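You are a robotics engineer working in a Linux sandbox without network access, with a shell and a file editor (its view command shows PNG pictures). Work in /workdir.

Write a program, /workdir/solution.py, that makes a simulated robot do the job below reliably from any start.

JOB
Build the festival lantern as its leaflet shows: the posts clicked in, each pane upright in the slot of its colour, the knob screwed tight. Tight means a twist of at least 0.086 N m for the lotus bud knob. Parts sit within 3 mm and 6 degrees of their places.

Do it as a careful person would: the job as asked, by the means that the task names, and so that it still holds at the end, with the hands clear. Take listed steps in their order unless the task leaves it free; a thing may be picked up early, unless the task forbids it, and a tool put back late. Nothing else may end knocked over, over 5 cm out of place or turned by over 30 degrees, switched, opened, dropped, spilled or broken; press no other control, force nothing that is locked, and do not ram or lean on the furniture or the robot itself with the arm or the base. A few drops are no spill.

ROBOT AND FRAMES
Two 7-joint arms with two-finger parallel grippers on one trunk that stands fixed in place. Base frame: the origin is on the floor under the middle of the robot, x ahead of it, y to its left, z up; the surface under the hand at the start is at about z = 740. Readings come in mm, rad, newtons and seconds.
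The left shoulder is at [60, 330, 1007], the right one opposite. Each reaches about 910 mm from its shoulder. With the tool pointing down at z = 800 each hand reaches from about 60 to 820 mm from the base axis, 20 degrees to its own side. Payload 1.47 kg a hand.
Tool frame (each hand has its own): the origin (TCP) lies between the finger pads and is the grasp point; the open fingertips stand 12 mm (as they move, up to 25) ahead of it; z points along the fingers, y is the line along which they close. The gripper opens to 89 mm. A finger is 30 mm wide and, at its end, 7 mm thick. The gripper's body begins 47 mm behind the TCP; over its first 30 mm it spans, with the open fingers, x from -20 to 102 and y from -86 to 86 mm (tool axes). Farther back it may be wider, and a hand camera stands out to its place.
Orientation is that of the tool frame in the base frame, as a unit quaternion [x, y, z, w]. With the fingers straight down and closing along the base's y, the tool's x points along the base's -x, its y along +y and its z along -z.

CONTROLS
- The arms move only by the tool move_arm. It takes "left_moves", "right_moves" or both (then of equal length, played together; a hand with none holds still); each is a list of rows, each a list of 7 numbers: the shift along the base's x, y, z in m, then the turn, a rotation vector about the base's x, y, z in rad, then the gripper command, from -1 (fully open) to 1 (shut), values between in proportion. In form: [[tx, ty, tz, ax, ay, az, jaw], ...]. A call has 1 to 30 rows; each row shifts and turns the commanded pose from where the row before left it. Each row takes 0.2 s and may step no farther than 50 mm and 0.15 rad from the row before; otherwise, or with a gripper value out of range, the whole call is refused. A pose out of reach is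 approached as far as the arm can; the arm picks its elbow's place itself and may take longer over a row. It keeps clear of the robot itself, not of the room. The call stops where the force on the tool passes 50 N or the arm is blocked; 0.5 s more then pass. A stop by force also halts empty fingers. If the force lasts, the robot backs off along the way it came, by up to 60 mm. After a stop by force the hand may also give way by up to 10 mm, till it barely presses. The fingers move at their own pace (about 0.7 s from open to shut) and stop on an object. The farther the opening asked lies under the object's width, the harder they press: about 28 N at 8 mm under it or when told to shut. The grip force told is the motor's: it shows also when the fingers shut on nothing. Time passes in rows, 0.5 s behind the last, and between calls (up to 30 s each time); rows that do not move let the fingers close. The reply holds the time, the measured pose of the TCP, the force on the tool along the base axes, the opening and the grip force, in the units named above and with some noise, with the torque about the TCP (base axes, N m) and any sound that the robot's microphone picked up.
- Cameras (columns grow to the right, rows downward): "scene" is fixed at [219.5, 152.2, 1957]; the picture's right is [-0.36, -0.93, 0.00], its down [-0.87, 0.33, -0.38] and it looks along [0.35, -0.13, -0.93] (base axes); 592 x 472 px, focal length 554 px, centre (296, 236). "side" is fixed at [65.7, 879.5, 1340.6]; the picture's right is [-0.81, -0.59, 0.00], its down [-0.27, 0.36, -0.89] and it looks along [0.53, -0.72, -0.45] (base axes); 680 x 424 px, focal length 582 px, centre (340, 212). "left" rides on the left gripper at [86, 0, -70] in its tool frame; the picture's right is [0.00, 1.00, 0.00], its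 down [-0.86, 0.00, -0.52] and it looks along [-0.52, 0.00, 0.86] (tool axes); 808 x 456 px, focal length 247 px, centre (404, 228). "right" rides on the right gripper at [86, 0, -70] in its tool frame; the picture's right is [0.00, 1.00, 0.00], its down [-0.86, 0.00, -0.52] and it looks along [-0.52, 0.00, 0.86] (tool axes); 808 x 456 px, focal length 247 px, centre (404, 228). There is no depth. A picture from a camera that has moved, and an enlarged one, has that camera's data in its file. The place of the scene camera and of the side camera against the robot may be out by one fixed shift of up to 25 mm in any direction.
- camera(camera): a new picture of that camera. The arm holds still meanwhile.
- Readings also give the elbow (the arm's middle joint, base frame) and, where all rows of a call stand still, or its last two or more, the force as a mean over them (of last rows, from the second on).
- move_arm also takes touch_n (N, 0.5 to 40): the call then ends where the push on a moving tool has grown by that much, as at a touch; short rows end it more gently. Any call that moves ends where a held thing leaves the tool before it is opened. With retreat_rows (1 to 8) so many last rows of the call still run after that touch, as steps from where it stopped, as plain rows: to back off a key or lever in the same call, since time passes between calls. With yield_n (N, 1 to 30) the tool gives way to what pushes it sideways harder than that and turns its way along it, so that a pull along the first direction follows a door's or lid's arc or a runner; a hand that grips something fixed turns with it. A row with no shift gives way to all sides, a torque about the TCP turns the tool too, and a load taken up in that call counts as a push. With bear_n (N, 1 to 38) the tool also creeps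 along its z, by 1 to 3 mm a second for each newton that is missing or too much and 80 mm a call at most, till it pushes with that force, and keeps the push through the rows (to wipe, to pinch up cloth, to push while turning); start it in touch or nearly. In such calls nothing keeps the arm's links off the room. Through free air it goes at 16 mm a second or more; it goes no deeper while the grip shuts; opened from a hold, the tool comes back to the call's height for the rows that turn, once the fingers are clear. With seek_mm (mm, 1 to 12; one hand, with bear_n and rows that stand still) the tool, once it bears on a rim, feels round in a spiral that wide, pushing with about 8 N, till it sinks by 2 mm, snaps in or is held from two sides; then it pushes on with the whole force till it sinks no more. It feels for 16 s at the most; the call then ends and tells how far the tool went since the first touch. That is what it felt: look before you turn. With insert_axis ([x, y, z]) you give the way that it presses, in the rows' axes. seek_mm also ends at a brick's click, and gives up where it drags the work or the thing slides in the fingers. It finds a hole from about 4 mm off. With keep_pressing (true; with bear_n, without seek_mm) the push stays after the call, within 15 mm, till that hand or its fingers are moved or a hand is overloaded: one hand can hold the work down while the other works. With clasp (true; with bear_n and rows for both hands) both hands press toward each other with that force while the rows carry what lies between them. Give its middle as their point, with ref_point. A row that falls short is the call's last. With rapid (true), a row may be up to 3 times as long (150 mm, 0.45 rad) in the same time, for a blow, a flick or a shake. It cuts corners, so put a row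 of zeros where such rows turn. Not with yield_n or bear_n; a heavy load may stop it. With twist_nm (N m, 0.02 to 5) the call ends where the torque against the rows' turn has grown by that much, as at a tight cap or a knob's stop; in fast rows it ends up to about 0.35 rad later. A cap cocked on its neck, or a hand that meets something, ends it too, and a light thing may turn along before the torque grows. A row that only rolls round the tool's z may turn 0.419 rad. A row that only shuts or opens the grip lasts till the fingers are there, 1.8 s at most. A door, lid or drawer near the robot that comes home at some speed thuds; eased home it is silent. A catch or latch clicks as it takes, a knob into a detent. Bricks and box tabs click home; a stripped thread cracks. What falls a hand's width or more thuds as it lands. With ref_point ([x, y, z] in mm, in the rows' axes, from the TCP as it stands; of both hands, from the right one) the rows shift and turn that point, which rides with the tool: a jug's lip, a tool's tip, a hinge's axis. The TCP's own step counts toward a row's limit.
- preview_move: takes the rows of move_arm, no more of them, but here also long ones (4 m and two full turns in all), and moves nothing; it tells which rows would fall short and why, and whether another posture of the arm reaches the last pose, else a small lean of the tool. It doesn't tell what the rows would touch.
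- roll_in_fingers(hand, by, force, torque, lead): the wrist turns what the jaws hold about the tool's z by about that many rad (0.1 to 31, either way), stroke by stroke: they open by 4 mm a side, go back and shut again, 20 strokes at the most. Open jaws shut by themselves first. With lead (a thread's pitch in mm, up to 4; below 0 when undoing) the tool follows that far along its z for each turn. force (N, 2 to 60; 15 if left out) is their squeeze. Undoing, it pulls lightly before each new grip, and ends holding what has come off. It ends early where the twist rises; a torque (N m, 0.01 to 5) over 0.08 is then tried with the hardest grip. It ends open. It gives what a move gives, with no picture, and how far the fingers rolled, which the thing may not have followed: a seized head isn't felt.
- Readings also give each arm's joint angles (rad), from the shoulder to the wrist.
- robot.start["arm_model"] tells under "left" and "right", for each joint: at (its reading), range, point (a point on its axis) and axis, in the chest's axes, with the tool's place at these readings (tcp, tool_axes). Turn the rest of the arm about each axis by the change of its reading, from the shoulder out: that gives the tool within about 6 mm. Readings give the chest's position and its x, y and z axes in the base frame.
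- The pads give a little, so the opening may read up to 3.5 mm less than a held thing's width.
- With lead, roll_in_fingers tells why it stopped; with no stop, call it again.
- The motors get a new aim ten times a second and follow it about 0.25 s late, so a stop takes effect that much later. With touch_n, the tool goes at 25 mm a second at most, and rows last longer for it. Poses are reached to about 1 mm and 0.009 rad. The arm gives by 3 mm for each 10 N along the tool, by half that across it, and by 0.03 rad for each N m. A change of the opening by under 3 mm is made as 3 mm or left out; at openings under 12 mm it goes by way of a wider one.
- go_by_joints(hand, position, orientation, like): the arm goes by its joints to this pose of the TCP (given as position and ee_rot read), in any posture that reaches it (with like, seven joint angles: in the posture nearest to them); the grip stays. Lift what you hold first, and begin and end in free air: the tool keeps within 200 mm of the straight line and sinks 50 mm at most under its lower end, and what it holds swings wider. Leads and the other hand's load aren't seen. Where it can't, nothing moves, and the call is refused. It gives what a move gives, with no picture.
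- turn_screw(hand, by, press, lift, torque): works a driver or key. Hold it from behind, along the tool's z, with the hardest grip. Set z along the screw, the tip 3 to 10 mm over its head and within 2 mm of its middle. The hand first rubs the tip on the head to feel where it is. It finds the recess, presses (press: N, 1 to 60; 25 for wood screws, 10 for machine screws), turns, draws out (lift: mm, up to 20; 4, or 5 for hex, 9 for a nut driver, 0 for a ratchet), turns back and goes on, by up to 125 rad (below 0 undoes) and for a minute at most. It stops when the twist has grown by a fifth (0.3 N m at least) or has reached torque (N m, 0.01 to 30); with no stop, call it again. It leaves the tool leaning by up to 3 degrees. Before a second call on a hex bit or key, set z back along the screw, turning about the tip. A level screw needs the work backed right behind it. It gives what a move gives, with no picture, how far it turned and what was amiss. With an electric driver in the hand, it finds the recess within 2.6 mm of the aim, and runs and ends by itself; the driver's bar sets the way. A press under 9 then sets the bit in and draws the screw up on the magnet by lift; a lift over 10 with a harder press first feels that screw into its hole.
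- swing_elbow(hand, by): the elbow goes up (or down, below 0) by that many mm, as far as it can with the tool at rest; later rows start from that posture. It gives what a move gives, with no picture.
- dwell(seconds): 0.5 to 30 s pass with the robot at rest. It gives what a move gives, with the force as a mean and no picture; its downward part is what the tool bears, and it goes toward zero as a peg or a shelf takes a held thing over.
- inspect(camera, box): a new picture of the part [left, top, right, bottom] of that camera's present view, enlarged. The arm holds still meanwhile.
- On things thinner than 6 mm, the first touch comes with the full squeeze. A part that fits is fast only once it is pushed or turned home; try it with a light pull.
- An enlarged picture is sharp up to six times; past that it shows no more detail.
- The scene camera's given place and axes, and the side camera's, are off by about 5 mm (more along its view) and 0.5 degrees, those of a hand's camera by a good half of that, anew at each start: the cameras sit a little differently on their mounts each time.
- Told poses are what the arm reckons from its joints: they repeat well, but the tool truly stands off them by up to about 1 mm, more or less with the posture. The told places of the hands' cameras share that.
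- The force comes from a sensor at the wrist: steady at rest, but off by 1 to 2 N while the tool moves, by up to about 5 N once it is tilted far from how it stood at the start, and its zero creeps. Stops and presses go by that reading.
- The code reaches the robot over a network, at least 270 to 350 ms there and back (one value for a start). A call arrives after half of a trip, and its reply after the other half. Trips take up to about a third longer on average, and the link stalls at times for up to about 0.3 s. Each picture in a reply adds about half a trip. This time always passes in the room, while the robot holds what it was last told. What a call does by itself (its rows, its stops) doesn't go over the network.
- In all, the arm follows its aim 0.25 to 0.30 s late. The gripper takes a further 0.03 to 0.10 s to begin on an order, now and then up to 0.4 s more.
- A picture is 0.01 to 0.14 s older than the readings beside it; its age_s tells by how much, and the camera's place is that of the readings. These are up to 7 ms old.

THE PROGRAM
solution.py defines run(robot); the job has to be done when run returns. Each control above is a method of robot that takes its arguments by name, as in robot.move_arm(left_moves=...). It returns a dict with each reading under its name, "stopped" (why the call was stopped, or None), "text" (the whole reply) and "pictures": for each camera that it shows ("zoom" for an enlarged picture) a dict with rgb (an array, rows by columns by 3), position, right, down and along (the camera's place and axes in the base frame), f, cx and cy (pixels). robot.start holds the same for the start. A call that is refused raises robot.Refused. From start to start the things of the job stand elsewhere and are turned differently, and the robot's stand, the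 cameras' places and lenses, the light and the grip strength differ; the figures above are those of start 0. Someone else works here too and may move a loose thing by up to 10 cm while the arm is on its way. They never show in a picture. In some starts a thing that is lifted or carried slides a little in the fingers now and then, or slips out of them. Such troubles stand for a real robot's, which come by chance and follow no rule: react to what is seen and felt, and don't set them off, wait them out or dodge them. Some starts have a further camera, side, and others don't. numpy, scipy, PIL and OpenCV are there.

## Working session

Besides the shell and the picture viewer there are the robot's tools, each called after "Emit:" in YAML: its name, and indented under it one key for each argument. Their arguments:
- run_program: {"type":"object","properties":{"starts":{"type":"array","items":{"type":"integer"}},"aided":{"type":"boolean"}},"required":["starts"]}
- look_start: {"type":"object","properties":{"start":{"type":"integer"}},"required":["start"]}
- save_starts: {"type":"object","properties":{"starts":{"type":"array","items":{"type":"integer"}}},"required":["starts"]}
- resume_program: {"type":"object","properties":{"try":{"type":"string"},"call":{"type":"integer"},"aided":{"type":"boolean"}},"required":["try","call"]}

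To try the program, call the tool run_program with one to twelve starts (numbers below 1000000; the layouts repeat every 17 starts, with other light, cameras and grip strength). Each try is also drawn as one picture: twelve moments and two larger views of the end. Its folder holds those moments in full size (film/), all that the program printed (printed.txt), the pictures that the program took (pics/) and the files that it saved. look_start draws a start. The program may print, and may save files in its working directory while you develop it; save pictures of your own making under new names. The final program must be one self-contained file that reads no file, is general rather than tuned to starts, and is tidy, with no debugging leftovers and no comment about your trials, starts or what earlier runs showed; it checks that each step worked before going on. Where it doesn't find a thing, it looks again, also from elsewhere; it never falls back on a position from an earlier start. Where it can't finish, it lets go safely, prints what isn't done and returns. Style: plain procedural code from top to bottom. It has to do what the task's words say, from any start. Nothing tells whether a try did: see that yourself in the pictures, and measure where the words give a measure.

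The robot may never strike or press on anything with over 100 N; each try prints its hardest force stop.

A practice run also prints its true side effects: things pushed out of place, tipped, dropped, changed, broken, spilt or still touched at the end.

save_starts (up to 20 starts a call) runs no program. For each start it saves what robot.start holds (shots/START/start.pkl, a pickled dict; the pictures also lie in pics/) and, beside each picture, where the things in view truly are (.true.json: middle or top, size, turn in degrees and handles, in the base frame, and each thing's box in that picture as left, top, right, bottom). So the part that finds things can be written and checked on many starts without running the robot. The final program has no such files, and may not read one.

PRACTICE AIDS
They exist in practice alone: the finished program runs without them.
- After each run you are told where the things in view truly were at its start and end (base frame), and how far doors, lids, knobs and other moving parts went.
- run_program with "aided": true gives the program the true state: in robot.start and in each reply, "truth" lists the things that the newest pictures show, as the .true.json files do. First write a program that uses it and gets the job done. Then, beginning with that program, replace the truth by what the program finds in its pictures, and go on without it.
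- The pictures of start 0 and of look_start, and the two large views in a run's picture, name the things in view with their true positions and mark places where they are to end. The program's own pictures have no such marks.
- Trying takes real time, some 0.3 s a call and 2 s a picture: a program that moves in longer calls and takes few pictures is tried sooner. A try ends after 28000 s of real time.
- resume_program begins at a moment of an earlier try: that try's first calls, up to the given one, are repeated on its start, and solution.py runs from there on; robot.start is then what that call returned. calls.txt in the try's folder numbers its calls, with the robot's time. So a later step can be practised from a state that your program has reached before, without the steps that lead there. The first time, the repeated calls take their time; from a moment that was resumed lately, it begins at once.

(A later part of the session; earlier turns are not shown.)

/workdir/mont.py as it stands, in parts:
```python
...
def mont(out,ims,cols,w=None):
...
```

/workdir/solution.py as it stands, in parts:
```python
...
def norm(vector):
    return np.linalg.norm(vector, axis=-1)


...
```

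Emit:
run_program:
  starts: [87,88,89,90,91,92,93,94,95,96,97,98]

```text
start 87: the program ran to its end; ended at 1691 s after 839 calls; force stops 0; side effects: none; picture: runs/052_start87/film.png
truly, at the start (base frame, mm): lantern base middle [527.0, -4.0, 756.0], turned 175.0 degrees; lantern lamp middle [723.0, -84.0, 790.0], turned 30.0 degrees; shadow drum middle [851.0, -113.0, 768.0], turned -71.0 degrees; carp pane middle [643.0, -163.0, 805.0], turned -92.0 degrees; star pane middle [748.0, -167.0, 805.0], turned -92.0 degrees; lotus pane middle [573.0, -160.0, 805.0], turned -92.0 degrees; moon pane middle [678.0, -164.0, 805.0], turned -92.0 degrees; hare pane middle [608.0, -161.0, 805.0], turned -92.0 degrees; drum pane middle [713.0, -166.0, 805.0], turned -92.0 degrees; top frame middle [524.0, 340.0, 772.0], turned 171.0 degrees; lantern roof middle [635.0, -391.0, 762.0], turned -34.0 degrees; lantern post middle [610.0, 205.0, 813.0], turned -90.0 degrees; lantern post middle [650.0, 205.0, 813.0], turned -90.0 degrees; lantern post middle [690.0, 205.0, 813.0], turned -90.0 degrees; lantern post middle [610.0, 165.0, 813.0], turned -90.0 degrees; lantern post middle [650.0, 165.0, 813.0], turned -90.0 degrees
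truly, at the end (base frame, mm): lantern base middle [527.0, -4.0, 756.0], turned 175.0 degrees; lantern lamp middle [527.0, -5.0, 808.0], turned 37.0 degrees; shadow drum middle [527.0, -4.0, 822.0], turned -26.0 degrees; carp pane middle [534.0, 65.0, 817.0], turned 174.0 degrees; star pane middle [470.0, 36.0, 817.0], turned -125.0 degrees; lotus pane middle [464.0, -32.0, 817.0], turned -65.0 degrees; moon pane middle [521.0, -74.0, 817.0], turned 175.0 degrees; hare pane middle [584.0, -44.0, 817.0], turned -125.0 degrees; drum pane middle [590.0, 24.0, 817.0], turned -64.0 degrees; top frame middle [527.0, -4.0, 914.0], turned 116.0 degrees; lantern roof middle [527.0, -4.0, 914.0], turned -4.0 degrees; lantern post middle [561.0, -77.0, 826.0], turned -93.0 degrees; lantern post middle [481.0, -70.0, 826.0], turned -96.0 degrees; lantern post middle [447.0, 3.0, 826.0], turned -80.0 degrees; lantern post middle [607.0, -12.0, 826.0], turned -112.0 degrees; lantern post middle [573.0, 61.0, 826.0], turned -100.0 degrees
The lantern is built.

start 88: the program ran to its end; ended at 1652 s after 794 calls; force stops 0; side effects: none; picture: runs/052_start88/film.png
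truly, at the start (base frame, mm): lantern base middle [620.0, -61.0, 756.0], turned 8.0 degrees; lantern lamp middle [856.0, -230.0, 790.0], turned 134.0 degrees; shadow drum middle [877.0, -326.0, 768.0], turned -79.0 degrees; carp pane middle [627.0, -233.0, 805.0], turned -93.0 degrees; star pane middle [731.0, -238.0, 805.0], turned -93.0 degrees; lotus pane middle [557.0, -230.0, 805.0], turned -93.0 degrees; moon pane middle [662.0, -234.0, 805.0], turned -93.0 degrees; hare pane middle [592.0, -231.0, 805.0], turned -93.0 degrees; drum pane middle [697.0, -236.0, 805.0], turned -93.0 degrees; top frame middle [646.0, 317.0, 772.0], turned -65.0 degrees; lantern roof middle [633.0, -424.0, 762.0], turned -14.0 degrees; lantern post middle [566.0, 158.0, 813.0], turned -91.0 degrees; lantern post middle [606.0, 157.0, 813.0], turned -91.0 degrees; lantern post middle [646.0, 156.0, 813.0], turned -91.0 degrees; lantern post middle [565.0, 118.0, 813.0], turned -91.0 degrees; lantern post middle [605.0, 117.0, 813.0], turned -91.0 degrees
truly, at the end (base frame, mm): lantern base middle [484.0, -43.0, 756.0], turned 8.0 degrees; lantern lamp middle [484.0, -44.0, 808.0], turned 112.0 degrees; shadow drum middle [483.0, -44.0, 822.0], turned -72.0 degrees; carp pane middle [493.0, -112.0, 817.0], turned -173.0 degrees; star pane middle [548.0, -71.0, 817.0], turned -112.0 degrees; lotus pane middle [539.0, -2.0, 817.0], turned 128.0 degrees; moon pane middle [475.0, 25.0, 817.0], turned -173.0 degrees; hare pane middle [420.0, -16.0, 817.0], turned -112.0 degrees; drum pane middle [429.0, -86.0, 817.0], turned 128.0 degrees; top frame middle [483.0, -43.0, 914.0], turned -112.0 degrees; lantern roof middle [483.0, -43.0, 914.0], turned 8.0 degrees; lantern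 post middle [533.0, -107.0, 826.0], turned -87.0 degrees; lantern post middle [453.0, -117.0, 826.0], turned -98.0 degrees; lantern post middle [404.0, -54.0, 826.0], turned -84.0 degrees; lantern post middle [563.0, -33.0, 826.0], turned -113.0 degrees; lantern post middle [514.0, 31.0, 826.0], turned -114.0 degrees
The lantern is built.

start 89: the program ran to its end; ended at 2032 s after 1049 calls; force stops 0; side effects: none; picture: runs/052_start89/film.png
truly, at the start (base frame, mm): lantern base middle [632.0, -16.0, 756.0], turned -87.0 degrees; lantern lamp middle [487.0, -39.0, 790.0], turned -176.0 degrees; shadow drum middle [476.0, -163.0, 768.0], turned 68.0 degrees; carp pane middle [687.0, -217.0, 805.0], turned -86.0 degrees; star pane middle [792.0, -210.0, 805.0], turned -86.0 degrees; lotus pane middle [617.0, -222.0, 805.0], turned -86.0 degrees; moon pane middle [722.0, -215.0, 805.0], turned -86.0 degrees; hare pane middle [652.0, -219.0, 805.0], turned -86.0 degrees; drum pane middle [757.0, -212.0, 805.0], turned -86.0 degrees; top frame middle [642.0, 423.0, 772.0], turned -164.0 degrees; lantern roof middle [811.0, -426.0, 762.0], turned 138.0 degrees; lantern post middle [571.0, 202.0, 813.0], turned -75.0 degrees; lantern post middle [610.0, 212.0, 813.0], turned -75.0 degrees; lantern post middle [648.0, 222.0, 813.0], turned -75.0 degrees; lantern post middle [581.0, 163.0, 813.0], turned -75.0 degrees; lantern post middle [620.0, 173.0, 813.0], turned -75.0 degrees
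truly, at the end (base frame, mm): lantern base middle [509.0, -12.0, 756.0], turned -89.0 degrees; lantern lamp middle [510.0, -13.0, 808.0], turned 175.0 degrees; shadow drum middle [509.0, -13.0, 822.0], turned 53.0 degrees; carp pane middle [440.0, -15.0, 817.0], turned -88.0 degrees; star pane middle [476.0, -73.0, 817.0], turned 152.0 degrees; lotus pane middle [545.0, -71.0, 817.0], turned -149.0 degrees; moon pane middle [578.0, -11.0, 817.0], turned -89.0 degrees; hare pane middle [543.0, 48.0, 817.0], turned 151.0 degrees; drum pane middle [473.0, 47.0, 817.0], turned -149.0 degrees; top frame middle [509.0, -12.0, 914.0], turned 152.0 degrees; lantern roof middle [509.0, -13.0, 914.0], turned 151.0 degrees; lantern post middle [579.0, -51.0, 826.0], turned -90.0 degrees; lantern post middle [577.0, 29.0, 826.0], turned -83.0 degrees; lantern post middle [507.0, 68.0, 826.0], turned -68.0 degrees; lantern post middle [511.0, -92.0, 826.0], turned -107.0 degrees; lantern post middle [441.0, -54.0, 826.0], turned -107.0 degrees
The lantern is built.

start 90: the program ran to its end; ended at 2995 s after 1315 calls; force stops 0; side effects: none; picture: runs/052_start90/film.png
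truly, at the start (base frame, mm): lantern base middle [663.0, -66.0, 756.0], turned -92.0 degrees; lantern lamp middle [509.0, 8.0, 790.0], turned 125.0 degrees; shadow drum middle [435.0, -8.0, 768.0], turned -173.0 degrees; carp pane middle [673.0, -240.0, 805.0], turned -90.0 degrees; star pane middle [778.0, -240.0, 805.0], turned -90.0 degrees; lotus pane middle [603.0, -240.0, 805.0], turned -90.0 degrees; moon pane middle [708.0, -240.0, 805.0], turned -90.0 degrees; hare pane middle [638.0, -240.0, 805.0], turned -90.0 degrees; drum pane middle [743.0, -240.0, 805.0], turned -90.0 degrees; top frame middle [586.0, 295.0, 772.0], turned 8.0 degrees; lantern roof middle [707.0, -480.0, 762.0], turned -57.0 degrees; lantern post middle [618.0, 136.0, 813.0], turned -99.0 degrees; lantern post middle [657.0, 130.0, 813.0], turned -99.0 degrees; lantern post middle [697.0, 123.0, 813.0], turned -99.0 degrees; lantern post middle [612.0, 96.0, 813.0], turned -99.0 degrees; lantern post middle [651.0, 90.0, 813.0], turned -99.0 degrees
truly, at the end (base frame, mm): lantern base middle [488.0, -47.0, 756.0], turned -94.0 degrees; lantern lamp middle [489.0, -48.0, 808.0], turned 93.0 degrees; shadow drum middle [489.0, -48.0, 822.0], turned 171.0 degrees; carp pane middle [419.0, -43.0, 817.0], turned -93.0 degrees; star pane middle [450.0, -105.0, 817.0], turned 146.0 degrees; lotus pane middle [519.0, -110.0, 817.0], turned -154.0 degrees; moon pane middle [557.0, -52.0, 817.0], turned -93.0 degrees; hare pane middle [526.0, 10.0, 817.0], turned 146.0 degrees; drum pane middle [457.0, 14.0, 817.0], turned -154.0 degrees; top frame middle [488.0, -47.0, 914.0], turned -33.0 degrees; lantern roof middle [488.0, -46.0, 914.0], turned -33.0 degrees; lantern post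 middle [555.0, -92.0, 826.0], turned -94.0 degrees; lantern post middle [560.0, -12.0, 826.0], turned -88.0 degrees; lantern post middle [493.0, 32.0, 826.0], turned -67.0 degrees; lantern post middle [483.0, -127.0, 826.0], turned -128.0 degrees; lantern post middle [416.0, -83.0, 826.0], turned -128.0 degrees
The lantern is built.

start 91: the program ran to its end; ended at 1835 s after 884 calls; force stops 0; side effects: none; picture: runs/052_start91/film.png
truly, at the start (base frame, mm): lantern base middle [589.0, 57.0, 756.0], turned -78.0 degrees; lantern lamp middle [566.0, 325.0, 790.0], turned 18.0 degrees; shadow drum middle [776.0, -38.0, 768.0], turned 29.0 degrees; carp pane middle [600.0, -161.0, 805.0], turned -75.0 degrees; star pane middle [702.0, -134.0, 805.0], turned -75.0 degrees; lotus pane middle [532.0, -178.0, 805.0], turned -75.0 degrees; moon pane middle [634.0, -152.0, 805.0], turned -75.0 degrees; hare pane middle [566.0, -169.0, 805.0], turned -75.0 degrees; drum pane middle [668.0, -143.0, 805.0], turned -75.0 degrees; top frame middle [606.0, 500.0, 772.0], turned 131.0 degrees; lantern roof middle [717.0, -413.0, 762.0], turned -78.0 degrees; lantern post middle [636.0, 274.0, 813.0], turned -72.0 degrees; lantern post middle [674.0, 287.0, 813.0], turned -72.0 degrees; lantern post middle [712.0, 299.0, 813.0], turned -72.0 degrees; lantern post middle [649.0, 236.0, 813.0], turned -72.0 degrees; lantern post middle [687.0, 249.0, 813.0], turned -72.0 degrees
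truly, at the end (base frame, mm): lantern base middle [499.0, 25.0, 756.0], turned -81.0 degrees; lantern lamp middle [500.0, 25.0, 808.0], turned -28.0 degrees; shadow drum middle [500.0, 25.0, 822.0], turned 1.0 degrees; carp pane middle [431.0, 14.0, 817.0], turned -81.0 degrees; star pane middle [475.0, -40.0, 817.0], turned 158.0 degrees; lotus pane middle [543.0, -29.0, 817.0], turned -141.0 degrees; moon pane middle [568.0, 35.0, 817.0], turned -81.0 degrees; hare pane middle [525.0, 89.0, 817.0], turned 159.0 degrees; drum pane middle [457.0, 80.0, 817.0], turned -142.0 degrees; top frame middle [499.0, 25.0, 914.0], turned 99.0 degrees; lantern roof middle [499.0, 25.0, 914.0], turned -21.0 degrees; lantern post middle [574.0, -4.0, 826.0], turned -87.0 degrees; lantern post middle [562.0, 75.0, 826.0], turned -75.0 degrees; lantern post middle [487.0, 104.0, 826.0], turned -61.0 degrees; lantern post middle [511.0, -54.0, 826.0], turned -100.0 degrees; lantern post middle [437.0, -25.0, 826.0], turned -99.0 degrees
The lantern is built.

start 92: the program ran to its end; ended at 2022 s after 963 calls; force stops 0; side effects: none; picture: runs/052_start92/film.png
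truly, at the start (base frame, mm): lantern base middle [611.0, 42.0, 756.0], turned -78.0 degrees; lantern lamp middle [805.0, 9.0, 790.0], turned -93.0 degrees; shadow drum middle [922.0, -166.0, 768.0], turned -81.0 degrees; carp pane middle [642.0, -180.0, 805.0], turned -78.0 degrees; star pane middle [745.0, -159.0, 805.0], turned -78.0 degrees; lotus pane middle [574.0, -195.0, 805.0], turned -78.0 degrees; moon pane middle [677.0, -173.0, 805.0], turned -78.0 degrees; hare pane middle [608.0, -188.0, 805.0], turned -78.0 degrees; drum pane middle [711.0, -166.0, 805.0], turned -78.0 degrees; top frame middle [716.0, 426.0, 772.0], turned 89.0 degrees; lantern roof middle [676.0, -401.0, 762.0], turned 16.0 degrees; lantern post middle [674.0, 246.0, 813.0], turned -86.0 degrees; lantern post middle [714.0, 249.0, 813.0], turned -86.0 degrees; lantern post middle [754.0, 252.0, 813.0], turned -86.0 degrees; lantern post middle [677.0, 206.0, 813.0], turned -86.0 degrees; lantern post middle [717.0, 209.0, 813.0], turned -86.0 degrees
truly, at the end (base frame, mm): lantern base middle [518.0, 5.0, 756.0], turned -80.0 degrees; lantern lamp middle [518.0, 5.0, 808.0], turned -111.0 degrees; shadow drum middle [518.0, 4.0, 822.0], turned -90.0 degrees; carp pane middle [450.0, -8.0, 817.0], turned -80.0 degrees; star pane middle [494.0, -60.0, 817.0], turned 159.0 degrees; lotus pane middle [563.0, -48.0, 817.0], turned -140.0 degrees; moon pane middle [586.0, 17.0, 817.0], turned -80.0 degrees; hare pane middle [541.0, 70.0, 817.0], turned 159.0 degrees; drum pane middle [474.0, 58.0, 817.0], turned -140.0 degrees; top frame middle [517.0, 5.0, 914.0], turned 41.0 degrees; lantern roof middle [517.0, 4.0, 914.0], turned 41.0 degrees; lantern post middle [593.0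, -22.0, 826.0], turned -85.0 degrees; lantern post middle [579.0, 56.0, 826.0], turned -73.0 degrees; lantern post middle [503.0, 84.0, 826.0], turned -61.0 degrees; lantern post middle [532.0, -74.0, 826.0], turned -114.0 degrees; lantern post middle [456.0, -47.0, 826.0], turned -114.0 degrees
The lantern is built.

start 93: the program ran to its end; ended at 1793 s after 908 calls; force stops 0; side effects: none; picture: runs/052_start93/film.png
truly, at the start (base frame, mm): lantern base middle [520.0, -6.0, 756.0], turned 91.0 degrees; lantern lamp middle [564.0, 185.0, 790.0], turned 84.0 degrees; shadow drum middle [835.0, -47.0, 768.0], turned -59.0 degrees; carp pane middle [633.0, -184.0, 805.0], turned -86.0 degrees; star pane middle [738.0, -177.0, 805.0], turned -86.0 degrees; lotus pane middle [563.0, -188.0, 805.0], turned -86.0 degrees; moon pane middle [668.0, -182.0, 805.0], turned -86.0 degrees; hare pane middle [598.0, -186.0, 805.0], turned -86.0 degrees; drum pane middle [703.0, -179.0, 805.0], turned -86.0 degrees; top frame middle [712.0, 349.0, 772.0], turned -86.0 degrees; lantern roof middle [754.0, -395.0, 762.0], turned 27.0 degrees; lantern post middle [704.0, 194.0, 813.0], turned -115.0 degrees; lantern post middle [740.0, 177.0, 813.0], turned -115.0 degrees; lantern post middle [776.0, 159.0, 813.0], turned -115.0 degrees; lantern post middle [687.0, 158.0, 813.0], turned -115.0 degrees; lantern post middle [723.0, 141.0, 813.0], turned -115.0 degrees
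truly, at the end (base frame, mm): lantern base middle [520.0, -6.0, 756.0], turned 91.0 degrees; lantern lamp middle [520.0, -6.0, 808.0], turned 77.0 degrees; shadow drum middle [520.0, -6.0, 822.0], turned -39.0 degrees; carp pane middle [589.0, -5.0, 817.0], turned -89.0 degrees; star pane middle [555.0, 54.0, 817.0], turned 151.0 degrees; lotus pane middle [484.0, 53.0, 817.0], turned -149.0 degrees; moon pane middle [451.0, -7.0, 817.0], turned -89.0 degrees; hare pane middle [486.0, -67.0, 817.0], turned 151.0 degrees; drum pane middle [555.0, -66.0, 817.0], turned -150.0 degrees; top frame middle [520.0, -6.0, 914.0], turned -149.0 degrees; lantern roof middle [520.0, -7.0, 914.0], turned 91.0 degrees; lantern post middle [521.0, -86.0, 826.0], turned -138.0 degrees; lantern post middle [451.0, -47.0, 826.0], turned -149.0 degrees; lantern post middle [450.0, 33.0, 826.0], turned -139.0 degrees; lantern post middle [589.0, -45.0, 826.0], turned -172.0 degrees; lantern post middle [589.0, 35.0, 826.0], turned -179.0 degrees
The lantern is built.

start 94: the program ran to its end; ended at 1753 s after 888 calls; force stops 0; side effects: none; picture: runs/052_start94/film.png
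truly, at the start (base frame, mm): lantern base middle [604.0, -55.0, 756.0], turned -8.0 degrees; lantern lamp middle [844.0, 42.0, 790.0], turned -91.0 degrees; shadow drum middle [770.0, 174.0, 768.0], turned -73.0 degrees; carp pane middle [651.0, -272.0, 805.0], turned -74.0 degrees; star pane middle [752.0, -243.0, 805.0], turned -74.0 degrees; lotus pane middle [583.0, -292.0, 805.0], turned -74.0 degrees; moon pane middle [684.0, -263.0, 805.0], turned -74.0 degrees; hare pane middle [617.0, -282.0, 805.0], turned -74.0 degrees; drum pane middle [718.0, -253.0, 805.0], turned -74.0 degrees; top frame middle [611.0, 343.0, 772.0], turned -132.0 degrees; lantern roof middle [756.0, -492.0, 762.0], turned -1.0 degrees; lantern post middle [607.0, 157.0, 813.0], turned -88.0 degrees; lantern post middle [647.0, 159.0, 813.0], turned -88.0 degrees; lantern post middle [687.0, 160.0, 813.0], turned -88.0 degrees; lantern post middle [609.0, 117.0, 813.0], turned -88.0 degrees; lantern post middle [649.0, 119.0, 813.0], turned -88.0 degrees
truly, at the end (base frame, mm): lantern base middle [501.0, -23.0, 756.0], turned -11.0 degrees; lantern lamp middle [502.0, -23.0, 808.0], turned -110.0 degrees; shadow drum middle [501.0, -24.0, 822.0], turned -52.0 degrees; carp pane middle [488.0, -91.0, 817.0], turned -11.0 degrees; star pane middle [553.0, -68.0, 817.0], turned 48.0 degrees; lotus pane middle [567.0, 0.0, 817.0], turned 109.0 degrees; moon pane middle [515.0, 45.0, 817.0], turned -11.0 degrees; hare pane middle [450.0, 23.0, 817.0], turned 49.0 degrees; drum pane middle [436.0, -45.0, 817.0], turned 109.0 degrees; top frame middle [501.0, -23.0, 914.0], turned 169.0 degrees; lantern roof middle [501.0, -24.0, 914.0], turned 50.0 degrees; lantern post middle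 [580.0, -38.0, 826.0], turned -93.0 degrees; lantern post middle [554.0, 38.0, 826.0], turned -76.0 degrees; lantern post middle [475.0, 53.0, 826.0], turned -75.0 degrees; lantern post middle [527.0, -98.0, 826.0], turned -100.0 degrees; lantern post middle [449.0, -83.0, 826.0], turned -116.0 degrees
The lantern is built.

start 95: the program ran to its end; ended at 2192 s after 1100 calls; force stops 0; side effects: none; picture: runs/052_start95/film.png
truly, at the start (base frame, mm): lantern base middle [665.0, -5.0, 756.0], turned 177.0 degrees; lantern lamp middle [866.0, -84.0, 790.0], turned -45.0 degrees; shadow drum middle [836.0, 60.0, 768.0], turned 105.0 degrees; carp pane middle [636.0, -167.0, 805.0], turned -96.0 degrees; star pane middle [740.0, -178.0, 805.0], turned -96.0 degrees; lotus pane middle [567.0, -159.0, 805.0], turned -96.0 degrees; moon pane middle [671.0, -170.0, 805.0], turned -96.0 degrees; hare pane middle [601.0, -163.0, 805.0], turned -96.0 degrees; drum pane middle [706.0, -174.0, 805.0], turned -96.0 degrees; top frame middle [672.0, 392.0, 772.0], turned 22.0 degrees; lantern roof middle [585.0, -373.0, 762.0], turned -47.0 degrees; lantern post middle [550.0, 204.0, 813.0], turned -95.0 degrees; lantern post middle [590.0, 200.0, 813.0], turned -95.0 degrees; lantern post middle [629.0, 197.0, 813.0], turned -95.0 degrees; lantern post middle [546.0, 164.0, 813.0], turned -95.0 degrees; lantern post middle [586.0, 161.0, 813.0], turned -95.0 degrees
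truly, at the end (base frame, mm): lantern base middle [464.0, 0.0, 756.0], turned 179.0 degrees; lantern lamp middle [465.0, 0.0, 808.0], turned -1.0 degrees; shadow drum middle [465.0, 1.0, 822.0], turned 120.0 degrees; carp pane middle [466.0, 69.0, 817.0], turned 179.0 degrees; star pane middle [405.0, 35.0, 817.0], turned -121.0 degrees; lotus pane middle [404.0, -34.0, 817.0], turned -60.0 degrees; moon pane middle [463.0, -69.0, 817.0], turned 179.0 degrees; hare pane middle [523.0, -36.0, 817.0], turned -121.0 degrees; drum pane middle [525.0, 32.0, 817.0], turned -60.0 degrees; top frame middle [464.0, 0.0, 914.0], turned 0.0 degrees; lantern roof middle [465.0, -1.0, 914.0], turned -1.0 degrees; lantern post middle [503.0, -70.0, 826.0], turned -92.0 degrees; lantern post middle [423.0, -69.0, 826.0], turned -95.0 degrees; lantern post middle [384.0, 1.0, 826.0], turned -79.0 degrees; lantern post middle [544.0, -1.0, 826.0], turned -106.0 degrees; lantern post middle [505.0, 68.0, 826.0], turned -106.0 degrees
The lantern is built.

start 96: the program ran to its end; ended at 2010 s after 1018 calls; force stops 0; side effects: none; picture: runs/052_start96/film.png
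truly, at the start (base frame, mm): lantern base middle [662.0, -20.0, 756.0], turned -8.0 degrees; lantern lamp middle [911.0, -120.0, 790.0], turned 43.0 degrees; shadow drum middle [856.0, 19.0, 768.0], turned 179.0 degrees; carp pane middle [670.0, -231.0, 805.0], turned -92.0 degrees; star pane middle [775.0, -233.0, 805.0], turned -92.0 degrees; lotus pane middle [600.0, -229.0, 805.0], turned -92.0 degrees; moon pane middle [705.0, -231.0, 805.0], turned -92.0 degrees; hare pane middle [635.0, -230.0, 805.0], turned -92.0 degrees; drum pane middle [740.0, -232.0, 805.0], turned -92.0 degrees; top frame middle [587.0, 479.0, 772.0], turned 135.0 degrees; lantern roof middle [863.0, -407.0, 762.0], turned 165.0 degrees; lantern post middle [657.0, 244.0, 813.0], turned -98.0 degrees; lantern post middle [696.0, 239.0, 813.0], turned -98.0 degrees; lantern post middle [736.0, 233.0, 813.0], turned -98.0 degrees; lantern post middle [652.0, 204.0, 813.0], turned -98.0 degrees; lantern post middle [691.0, 199.0, 813.0], turned -98.0 degrees
truly, at the end (base frame, mm): lantern base middle [522.0, -3.0, 756.0], turned -11.0 degrees; lantern lamp middle [523.0, -3.0, 808.0], turned 32.0 degrees; shadow drum middle [522.0, -4.0, 822.0], turned 130.0 degrees; carp pane middle [509.0, -71.0, 817.0], turned 170.0 degrees; star pane middle [575.0, -48.0, 817.0], turned -131.0 degrees; lotus pane middle [588.0, 20.0, 817.0], turned -70.0 degrees; moon pane middle [535.0, 65.0, 817.0], turned 169.0 degrees; hare pane middle [470.0, 42.0, 817.0], turned -130.0 degrees; drum pane middle [457.0, -26.0, 817.0], turned -70.0 degrees; top frame middle [522.0, -4.0, 914.0], turned 110.0 degrees; lantern roof middle [522.0, -5.0, 914.0], turned -130.0 degrees; lantern post middle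 [601.0, -18.0, 826.0], turned -79.0 degrees; lantern post middle [574.0, 58.0, 826.0], turned -81.0 degrees; lantern post middle [496.0, 72.0, 826.0], turned -171.0 degrees; lantern post middle [549.0, -79.0, 826.0], turned -130.0 degrees; lantern post middle [470.0, -64.0, 826.0], turned -123.0 degrees
The lantern is built.

start 97: the program ran to its end; ended at 1759 s after 889 calls; force stops 0; side effects: none; picture: runs/052_start97/film.png
truly, at the start (base frame, mm): lantern base middle [637.0, -18.0, 756.0], turned -85.0 degrees; lantern lamp middle [788.0, 111.0, 790.0], turned -19.0 degrees; shadow drum middle [886.0, -172.0, 768.0], turned -4.0 degrees; carp pane middle [686.0, -206.0, 805.0], turned -102.0 degrees; star pane middle [789.0, -228.0, 805.0], turned -102.0 degrees; lotus pane middle [618.0, -191.0, 805.0], turned -102.0 degrees; moon pane middle [720.0, -213.0, 805.0], turned -102.0 degrees; hare pane middle [652.0, -198.0, 805.0], turned -102.0 degrees; drum pane middle [754.0, -220.0, 805.0], turned -102.0 degrees; top frame middle [677.0, 385.0, 772.0], turned -136.0 degrees; lantern roof middle [590.0, -405.0, 762.0], turned 76.0 degrees; lantern post middle [610.0, 206.0, 813.0], turned -93.0 degrees; lantern post middle [650.0, 204.0, 813.0], turned -93.0 degrees; lantern post middle [690.0, 202.0, 813.0], turned -93.0 degrees; lantern post middle [609.0, 166.0, 813.0], turned -93.0 degrees; lantern post middle [649.0, 164.0, 813.0], turned -93.0 degrees
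truly, at the end (base frame, mm): lantern base middle [518.0, -3.0, 756.0], turned -87.0 degrees; lantern lamp middle [518.0, -4.0, 808.0], turned -94.0 degrees; shadow drum middle [518.0, -4.0, 822.0], turned 6.0 degrees; carp pane middle [449.0, -6.0, 817.0], turned -87.0 degrees; star pane middle [487.0, -65.0, 817.0], turned 152.0 degrees; lotus pane middle [554.0, -62.0, 817.0], turned -148.0 degrees; moon pane middle [587.0, 0.0, 817.0], turned -87.0 degrees; hare pane middle [549.0, 59.0, 817.0], turned 153.0 degrees; drum pane middle [480.0, 55.0, 817.0], turned -148.0 degrees; top frame middle [518.0, -3.0, 914.0], turned 153.0 degrees; lantern roof middle [518.0, -3.0, 914.0], turned 93.0 degrees; lantern post middle [589.0, -40.0, 826.0], turned -90.0 degrees; lantern post middle [585.0, 40.0, 826.0], turned -73.0 degrees; lantern post middle [514.0, 77.0, 826.0], turned -72.0 degrees; lantern post middle [522.0, -83.0, 826.0], turned -121.0 degrees; lantern post middle [451.0, -47.0, 826.0], turned -124.0 degrees
The lantern is built.

start 98: the program ran to its end; ended at 1737 s after 844 calls; force stops 0; side effects: none; picture: runs/052_start98/film.png
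truly, at the start (base frame, mm): lantern base middle [615.0, 32.0, 756.0], turned -98.0 degrees; lantern lamp middle [772.0, 49.0, 790.0], turned 96.0 degrees; shadow drum middle [695.0, 319.0, 768.0], turned 74.0 degrees; carp pane middle [630.0, -192.0, 805.0], turned -91.0 degrees; star pane middle [735.0, -194.0, 805.0], turned -91.0 degrees; lotus pane middle [560.0, -190.0, 805.0], turned -91.0 degrees; moon pane middle [665.0, -193.0, 805.0], turned -91.0 degrees; hare pane middle [595.0, -191.0, 805.0], turned -91.0 degrees; drum pane middle [700.0, -194.0, 805.0], turned -91.0 degrees; top frame middle [630.0, 512.0, 772.0], turned -88.0 degrees; lantern roof middle [759.0, -370.0, 762.0], turned 160.0 degrees; lantern post middle [527.0, 233.0, 813.0], turned -89.0 degrees; lantern post middle [567.0, 234.0, 813.0], turned -89.0 degrees; lantern post middle [607.0, 234.0, 813.0], turned -89.0 degrees; lantern post middle [527.0, 193.0, 813.0], turned -89.0 degrees; lantern post middle [567.0, 194.0, 813.0], turned -89.0 degrees
truly, at the end (base frame, mm): lantern base middle [515.0, -2.0, 756.0], turned -98.0 degrees; lantern lamp middle [514.0, -1.0, 808.0], turned 100.0 degrees; shadow drum middle [514.0, -2.0, 822.0], turned 37.0 degrees; carp pane middle [446.0, 8.0, 817.0], turned -98.0 degrees; star pane middle [472.0, -56.0, 817.0], turned 143.0 degrees; lotus pane middle [541.0, -65.0, 817.0], turned -158.0 degrees; moon pane middle [583.0, -12.0, 817.0], turned -98.0 degrees; hare pane middle [558.0, 52.0, 817.0], turned 142.0 degrees; drum pane middle [490.0, 63.0, 817.0], turned -158.0 degrees; top frame middle [515.0, -2.0, 914.0], turned -157.0 degrees; lantern roof middle [516.0, -2.0, 914.0], turned -158.0 degrees; lantern post middle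 [578.0, -51.0, 826.0], turned -85.0 degrees; lantern post middle [504.0, -81.0, 826.0], turned -99.0 degrees; lantern post middle [440.0, -32.0, 826.0], turned -82.0 degrees; lantern post middle [589.0, 28.0, 826.0], turned -110.0 degrees; lantern post middle [526.0, 78.0, 826.0], turned -98.0 degrees
The lantern is built.
```

```bash
cd /workdir; md5sum solution.py data/solution_v17.py runs/052_start87/solution.py; ls runs/052_start87 runs/052_start87/film; cat runs/052_start87/printed.txt; cat /tmp/d.out | head -40
cat > /tmp/v.py <<'E'
import numpy as np
# start: base, [carp star lotus moon hare drum] (x,y,yaw), frame, roof, lamp, drum, posts
D={
87:((527,-4,175),[(534,65,174),(470,36,-125),(464,-32,-65),(521,-74,175),(584,-44,-125),(590,24,-64)],(527,-4,116),(527,-4,-4),(527,-5),(527,-4),[(561,-77),(481,-70),(447,3),(607,-12),(573,61)]),
88:((484,-43,8),[(493,-112,-173),(548,-71,-112),(539,-2,128),(475,25,-173),(420,-16,-112),(429,-86,128)],(483,-43,-112),(483,-43,8),(484,-44),(483,-44),[(533,-107),(453,-117),(404,-54),(563,-33),(514,31)]),
89:((509,-12,-89),[(440,-15,-88),(476,-73,152),(545,-71,-149),(578,-11,-89),(543,48,151),(473,47,-149)],(509,-12,152),(509,-13,151),(510,-13),(509,-13),[(579,-51),(577,29),(507,68),(511,-92),(441,-54)]),
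90:((488,-47,-94),[(419,-43,-93),(450,-105,146),(519,-110,-154),(557,-52,-93),(526,10,146),(457,14,-154)],(488,-47,-33),(488,-46,-33),(489,-48),(489,-48),[(555,-92),(560,-12),(493,32),(483,-127),(416,-83)]),
91:((499,25,-81),[(431,14,-81),(475,-40,158),(543,-29,-141),(568,35,-81),(525,89,159),(457,80,-142)],(499,25,99),(499,25,-21),(500,25),(500,25),[(574,-4),(562,75),(487,104),(511,-54),(437,-25)]),
92:((518,5,-80),[(450,-8,-80),(494,-60,159),(563,-48,-140),(586,17,-80),(541,70,159),(474,58,-140)],(517,5,41),(517,4,41),(518,5),(518,4),[(593,-22),(579,56),(503,84),(532,-74),(456,-47)]),
93:((520,-6,91),[(589,-5,-89),(555,54,151),(484,53,-149),(451,-7,-89),(486,-67,151),(555,-66,-150)],(520,-6,-149),(520,-7,91),(520,-6),(520,-6),[(521,-86),(451,-47),(450,33),(589,-45),(589,35)]),
94:((501,-23,-11),[(488,-91,-11),(553,-68,48),(567,0,109),(515,45,-11),(450,23,49),(436,-45,109)],(501,-23,169),(501,-24,50),(502,-23),(501,-24),[(580,-38),(554,38),(475,53),(527,-98),(449,-83)]),
95:((464,0,179),[(466,69,179),(405,35,-121),(404,-34,-60),(463,-69,179),(523,-36,-121),(525,32,-60)],(464,0,0),(465,-1,-1),(465,0),(465,1),[(503,-70),(423,-69),(384,1),(544,-1),(505,68)]),
96:((522,-3,-11),[(509,-71,170),(575,-48,-131),(588,20,-70),(535,65,169),(470,42,-130),(457,-26,-70)],(522,-4,110),(522,-5,-130),(523,-3),(522,-4),[(601,-18),(574,58),(496,72),(549,-79),(470,-64)]),
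97:((518,-3,-87),[(449,-6,-87),(487,-65,152),(554,-62,-148),(587,0,-87),(549,59,153),(480,55,-148)],(518,-3,153),(518,-3,93),(518,-4),(518,-4),[(589,-40),(585,40),(514,77),(522,-83),(451,-47)]),
98:((515,-2,-98),[(446,8,-98),(472,-56,143),(541,-65,-158),(583,-12,-98),(558,52,142),(490,63,-158)],(515,-2,-157),(516,-2,-158),(514,-1),(514,-2),[(578,-51),(504,-81),(440,-32),(589,28),(526,78)])}
w=lambda a,m:(a+m/2)%m-m/2
for s,(b,P,f,r,l,d,posts) in D.items():
    c=np.array(b[:2]); at=lambda R,a:c+R*np.array([np.cos(np.radians(a)),np.sin(np.radians(a))])
    ang=[np.degrees(np.arctan2(p[1]-c[1],p[0]-c[0]))-b[2] for p in P]; slot=[int(round((a-30)/60))%6 for a in ang]
    pe=max(np.linalg.norm(p[:2]-at(69.3,b[2]+30+60*k)) for p,k in zip(P,slot)); py=max(abs(w(p[2]-b[2]-120-60*k,180)) for p,k in zip(P,slot))
    po=max(min(np.linalg.norm(p-at(80,b[2]+60*k)) for k in range(6)) for p in posts)
    print(s,'slots',slot,f'pane {pe:.1f} mm {py:.0f} deg, post {po:.1f}, centre',max(round(np.linalg.norm(np.array(x[:2])-c),1) for x in (f,r,l,d)),'frame',w(f[2]-b[2],60),'roof',w(r[2]-f[2],60))
E
python3 /tmp/v.py
```

```text
2f370f43a98c261bcf261bdbe1be57ab  solution.py
2f370f43a98c261bcf261bdbe1be57ab  data/solution_v17.py
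2f370f43a98c261bcf261bdbe1be57ab  runs/052_start87/solution.py
runs/052_start87:
calls.txt
film
film.png
pics
printed.txt
solution.py

runs/052_start87/film:
00_0s.png
01_77s.png
02_129s.png
03_248s.png
04_407s.png
05_534s.png
06_674s.png
07_893s.png
08_1125s.png
09_1194s.png
10_1407s.png
11_1691s.png
The lantern is built.
028_start10_1111 pane 5 [(True, 1, 18), (True, 1, 18)]
028_start10_1540 pane 6 [(True, 1, 101), (True, 1, 101)]
028_start10_55 knob [(True, -1, 0), (True, -1, 0)]
028_start10_935 post 5 [(True, -1, 71), (True, -1, 71)]
028_start11_122 post 2 [(False, 388, 0), (False, 388, 0)]
028_start11_1482 pane 4 [(True, 1, 90), (True, 1, 90)]
028_start11_1817 pane 4 [(True, 2, 90), (True, 1, 90)]
028_start11_2213 pane 4 [(True, 1, 72), (True, 1, 72)]
028_start11_253 post 2 [(True, 2, 90), (True, 2, 90)]
028_start11_2914 frame [(True, 2, 0), (True, 2, 0)]
028_start11_772 pane 4 [(True, 2, 89), (True, 2, 89)]
028_start13_1012 pane 1 [(True, 13, 27), (True, 1, 27)]
028_start13_1598 pane 5 [(True, 0, 47), (True, 0, 47)]
028_start13_1861 pane 5 [(True, 1, 53), (True, 1, 53)]
028_start13_211 post 2 [(True, 1, 90), (True, 1, 90)]
028_start13_553 post 5 [(True, 588, 90), (True, 587, 90)]
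028_start14_1105 post 4 [(True, 1, 90), (True, 1, 90)]
028_start14_1460 post 4 [(True, 2, 90), (True, 1, 90)]
028_start14_179 post 4 [(True, 0, 90), (True, 0, 90)]
028_start14_2067 pane 6 [(True, 1, 90), (True, 1, 90)]
028_start14_2531 pane 2 [(True, -1, 0), (True, -1, 0)]
028_start14_527 post 4 [(True, 1, 90), (True, 1, 90)]
028_start14_896 post 4 [(True, 1, 90), (True, 1, 90)]
028_start1_545 pane 5 [(True, 128, 90), (True, 128, 90)]
028_start3_1116 pane 3 [(True, 1, 90), (True, 1, 90)]
028_start3_191 post 6 [(True, 1, 97), (False, 219, 0)]
028_start3_369 post 6 [(True, 1, 97), (True, 1, 98)]
028_start3_647 post 5 [(False, 558, 88), (True, 488, 54)]
028_start3_911 pane 5 [(True, -1, 5), (True, -1, 5)]
028_start5_1279 pane 5 [(True, 1, 90), (True, 1, 90)]
028_start5_1522 pane 5 [(True, 1, 90), (True, 1, 90)]
028_start5_1992 pane 5 [(True, 2, 90), (True, 2, 90)]
028_start5_2518 pane 1 [(False, 71, 17), (True, 2, 90)]
028_start5_438 post 6 [(True, 1, 90), (True, 1, 90)]
028_start5_651 post 6 [(True, 2, 89), (True, 1, 90)]
028_start6_1131 pane 4 [(True, 1, 90), (True, 1, 90)]
028_start6_1667 pane 6 [(True, 0, 25), (True, 0, 25)]
028_start6_688 post 3 [(True, 0, 67), (True, 0, 67)]
028_start6_922 pane 2 [(True, -1, 2), (True, -1, 2)]
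87 slots [4, 5, 0, 1, 2, 3] pane 1.3 mm 1 deg, post 1.1, centre 1.0 frame 1.0 roof 0.0
88 slots [4, 5, 0, 1, 2, 3] pane 2.1 mm 1 deg, post 1.2, centre 1.4 frame 0.0 roof 0.0
89 slots [4, 5, 0, 1, 2, 3] pane 1.8 mm 1 deg, post 1.0, centre 1.4 frame 1.0 roof -1.0
90 slots [4, 5, 0, 1, 2, 3] pane 1.4 mm 1 deg, post 1.0, centre 1.4 frame 1.0 roof 0.0
91 slots [4, 5, 0, 1, 2, 3] pane 2.0 mm 1 deg, post 0.9, centre 1.0 frame 0.0 roof 0.0
92 slots [4, 5, 0, 1, 2, 3] pane 1.0 mm 1 deg, post 1.1, centre 1.4 frame 1.0 roof 0.0
93 slots [4, 5, 0, 1, 2, 3] pane 1.5 mm 1 deg, post 1.0, centre 1.0 frame 0.0 roof 0.0
94 slots [4, 5, 0, 1, 2, 3] pane 1.4 mm 1 deg, post 0.8, centre 1.0 frame 0.0 roof 1.0
95 slots [4, 5, 0, 1, 2, 3] pane 1.6 mm 1 deg, post 0.6, centre 1.4 frame 1.0 roof -1.0
96 slots [4, 5, 0, 1, 2, 3] pane 0.8 mm 1 deg, post 1.0, centre 2.0 frame 1.0 roof 0.0
97 slots [4, 5, 0, 1, 2, 3] pane 2.0 mm 1 deg, post 0.7, centre 1.0 frame 0.0 roof 0.0
98 slots [4, 5, 0, 1, 2, 3] pane 1.3 mm 1 deg, post 0.8, centre 1.4 frame 1.0 roof -1.0
```

```bash
cd /workdir && md5sum solution.py && wc solution.py && ls -d runs/052* && ls runs/052_start87 runs/052_start87/film && cat mont.py
```

```text
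2f370f43a98c261bcf261bdbe1be57ab  solution.py
  3309  18686 152189 solution.py
runs/052_start87
runs/052_start88
runs/052_start89
runs/052_start90
runs/052_start91
runs/052_start92
runs/052_start93
runs/052_start94
runs/052_start95
runs/052_start96
runs/052_start97
runs/052_start98
runs/052_start87:
calls.txt
film
film.png
pics
printed.txt
solution.py

runs/052_start87/film:
00_0s.png
01_77s.png
02_129s.png
03_248s.png
04_407s.png
05_534s.png
06_674s.png
07_893s.png
08_1125s.png
09_1194s.png
10_1407s.png
11_1691s.png
import sys,cv2,numpy as np
def mont(out,ims,cols,w=None):
    ims=[cv2.imread(i) if isinstance(i,str) else i for i in ims]
    if w: ims=[cv2.resize(i,(w,int(i.shape[0]*w/i.shape[1])),interpolation=cv2.INTER_AREA) for i in ims]
    H=max(i.shape[0] for i in ims);W=max(i.shape[1] for i in ims)
    rows=(len(ims)+cols-1)//cols
    M=np.zeros((rows*H,cols*W,3),np.uint8)
    for k,i in enumerate(ims):
        M[k//cols*H:k//cols*H+i.shape[0],k%cols*W:k%cols*W+i.shape[1]]=i
    cv2.imwrite(out,M)
if __name__=='__main__':
    mont(sys.argv[1],sys.argv[4:],int(sys.argv[2]),int(sys.argv[3]) or None)
```

View /workdir/runs/052_start90/film.png

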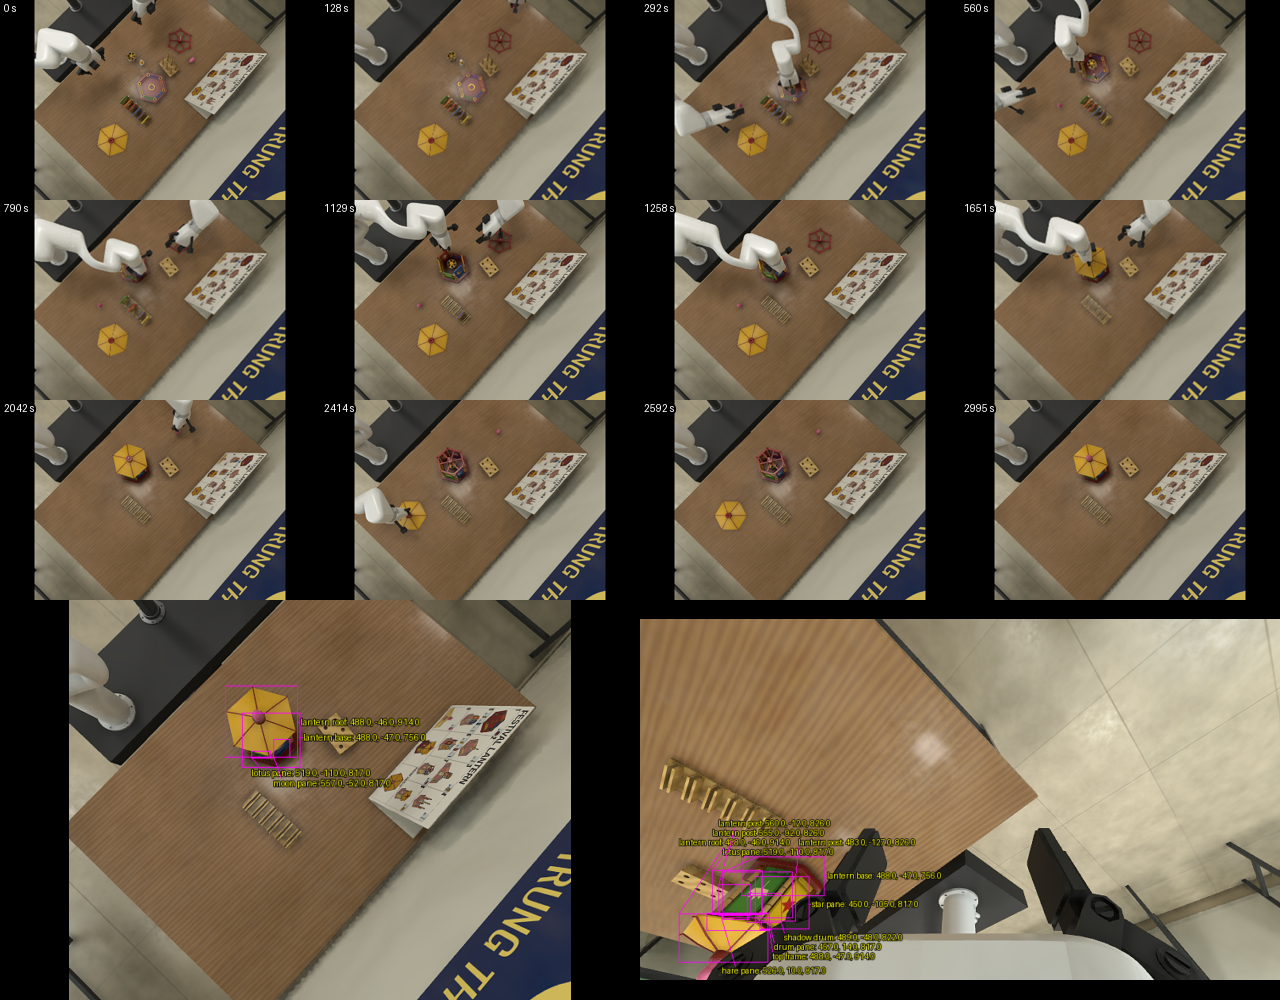

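```bash
cd /workdir && python3 -c "
import cv2,glob
for f in sorted(glob.glob('runs/052_start*/film.png')): print(f,cv2.imread(f).shape)
print(cv2.imread(glob.glob('runs/052_start87/film/11_*')[0]).shape)
"; tail -n 3 runs/052_start*/printed.txt; tail -n 25 runs/052_start90/calls.txt | cut -c1-220
```

```text
runs/052_start87/film.png (1000, 1280, 3)
runs/052_start88/film.png (1000, 1280, 3)
runs/052_start89/film.png (1000, 1280, 3)
runs/052_start90/film.png (1000, 1280, 3)
runs/052_start91/film.png (1000, 1280, 3)
runs/052_start92/film.png (1000, 1280, 3)
runs/052_start93/film.png (1000, 1280, 3)
runs/052_start94/film.png (1000, 1280, 3)
runs/052_start95/film.png (1000, 1280, 3)
runs/052_start96/film.png (1000, 1280, 3)
runs/052_start97/film.png (1000, 1280, 3)
runs/052_start98/film.png (1000, 1280, 3)
(400, 640, 3)
==> runs/052_start87/printed.txt <==
The lantern is built.

==> runs/052_start88/printed.txt <==
The lantern is built.

==> runs/052_start89/printed.txt <==
The lantern is built.

==> runs/052_start90/printed.txt <==
The lantern is built.

==> runs/052_start91/printed.txt <==
The lantern is built.

==> runs/052_start92/printed.txt <==
The lantern is built.

==> runs/052_start93/printed.txt <==
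The lantern is built.

==> runs/052_start94/printed.txt <==
The lantern is built.

==> runs/052_start95/printed.txt <==
The lantern is built.

==> runs/052_start96/printed.txt <==
The lantern is built.

==> runs/052_start97/printed.txt <==
The lantern is built.

==> runs/052_start98/printed.txt <==
The lantern is built.
1291 2934.2 s move_arm
1292 2934.5 s inspect
1293 2935.0 s inspect
1294 2942.2 s move_arm
1295 2947.4 s move_arm
1296 2948.4 s move_arm
1297 2948.8 s inspect
1298 2952.6 s move_arm
1299 2953.7 s move_arm
1300 2954.2 s inspect
1301 2960.2 s move_arm
1302 2961.3 s move_arm
1303 2962.3 s move_arm
1304 2962.6 s inspect
1305 2967.1 s move_arm
1306 2968.1 s move_arm
1307 2968.4 s inspect
1308 2973.6 s move_arm
1309 2974.7 s move_arm
1310 2979.0 s move_arm
1311 2979.3 s inspect
1312 2985.4 s move_arm
1313 2985.7 s inspect
1314 2992.7 s move_arm
1315 2995.2 s move_arm
```

```bash
cd /workdir && python3 - <<'E'
import cv2,glob,numpy as np
from mont import mont
ims=[]
for d in sorted(glob.glob('runs/052_start*')):
    im=cv2.imread(glob.glob(d+'/film/11_*')[0])
    im=im[:,68:572].copy()
    cv2.putText(im,d[-2:],(5,25),0,0.9,(255,255,255),2)
    ims.append(im)
mont('v/end052.png',ims,4,480)
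E
ls runs/052_start87/pics | tail -n 12; ls runs/052_start90/pics | wc -l; ls src; wc -l src/*.py
```

```text
874_zoom.json
874_zoom.png
876_zoom.json
876_zoom.png
878_zoom.json
878_zoom.png
880_zoom.json
880_zoom.png
883_zoom.json
883_zoom.png
886_zoom.json
886_zoom.png
798
10_head.py
20_shapes.py
30_arm.py
40_vision.py
50_find.py
55_survey.py
57_fallen.py
60_move.py
70_plan.py
80_handle.py
90_job.py
   115 src/10_head.py
   240 src/20_shapes.py
   155 src/30_arm.py
   415 src/40_vision.py
   203 src/50_find.py
   289 src/55_survey.py
   373 src/57_fallen.py
   262 src/60_move.py
   414 src/70_plan.py
   598 src/80_handle.py
   245 src/90_job.py
  3309 total
```

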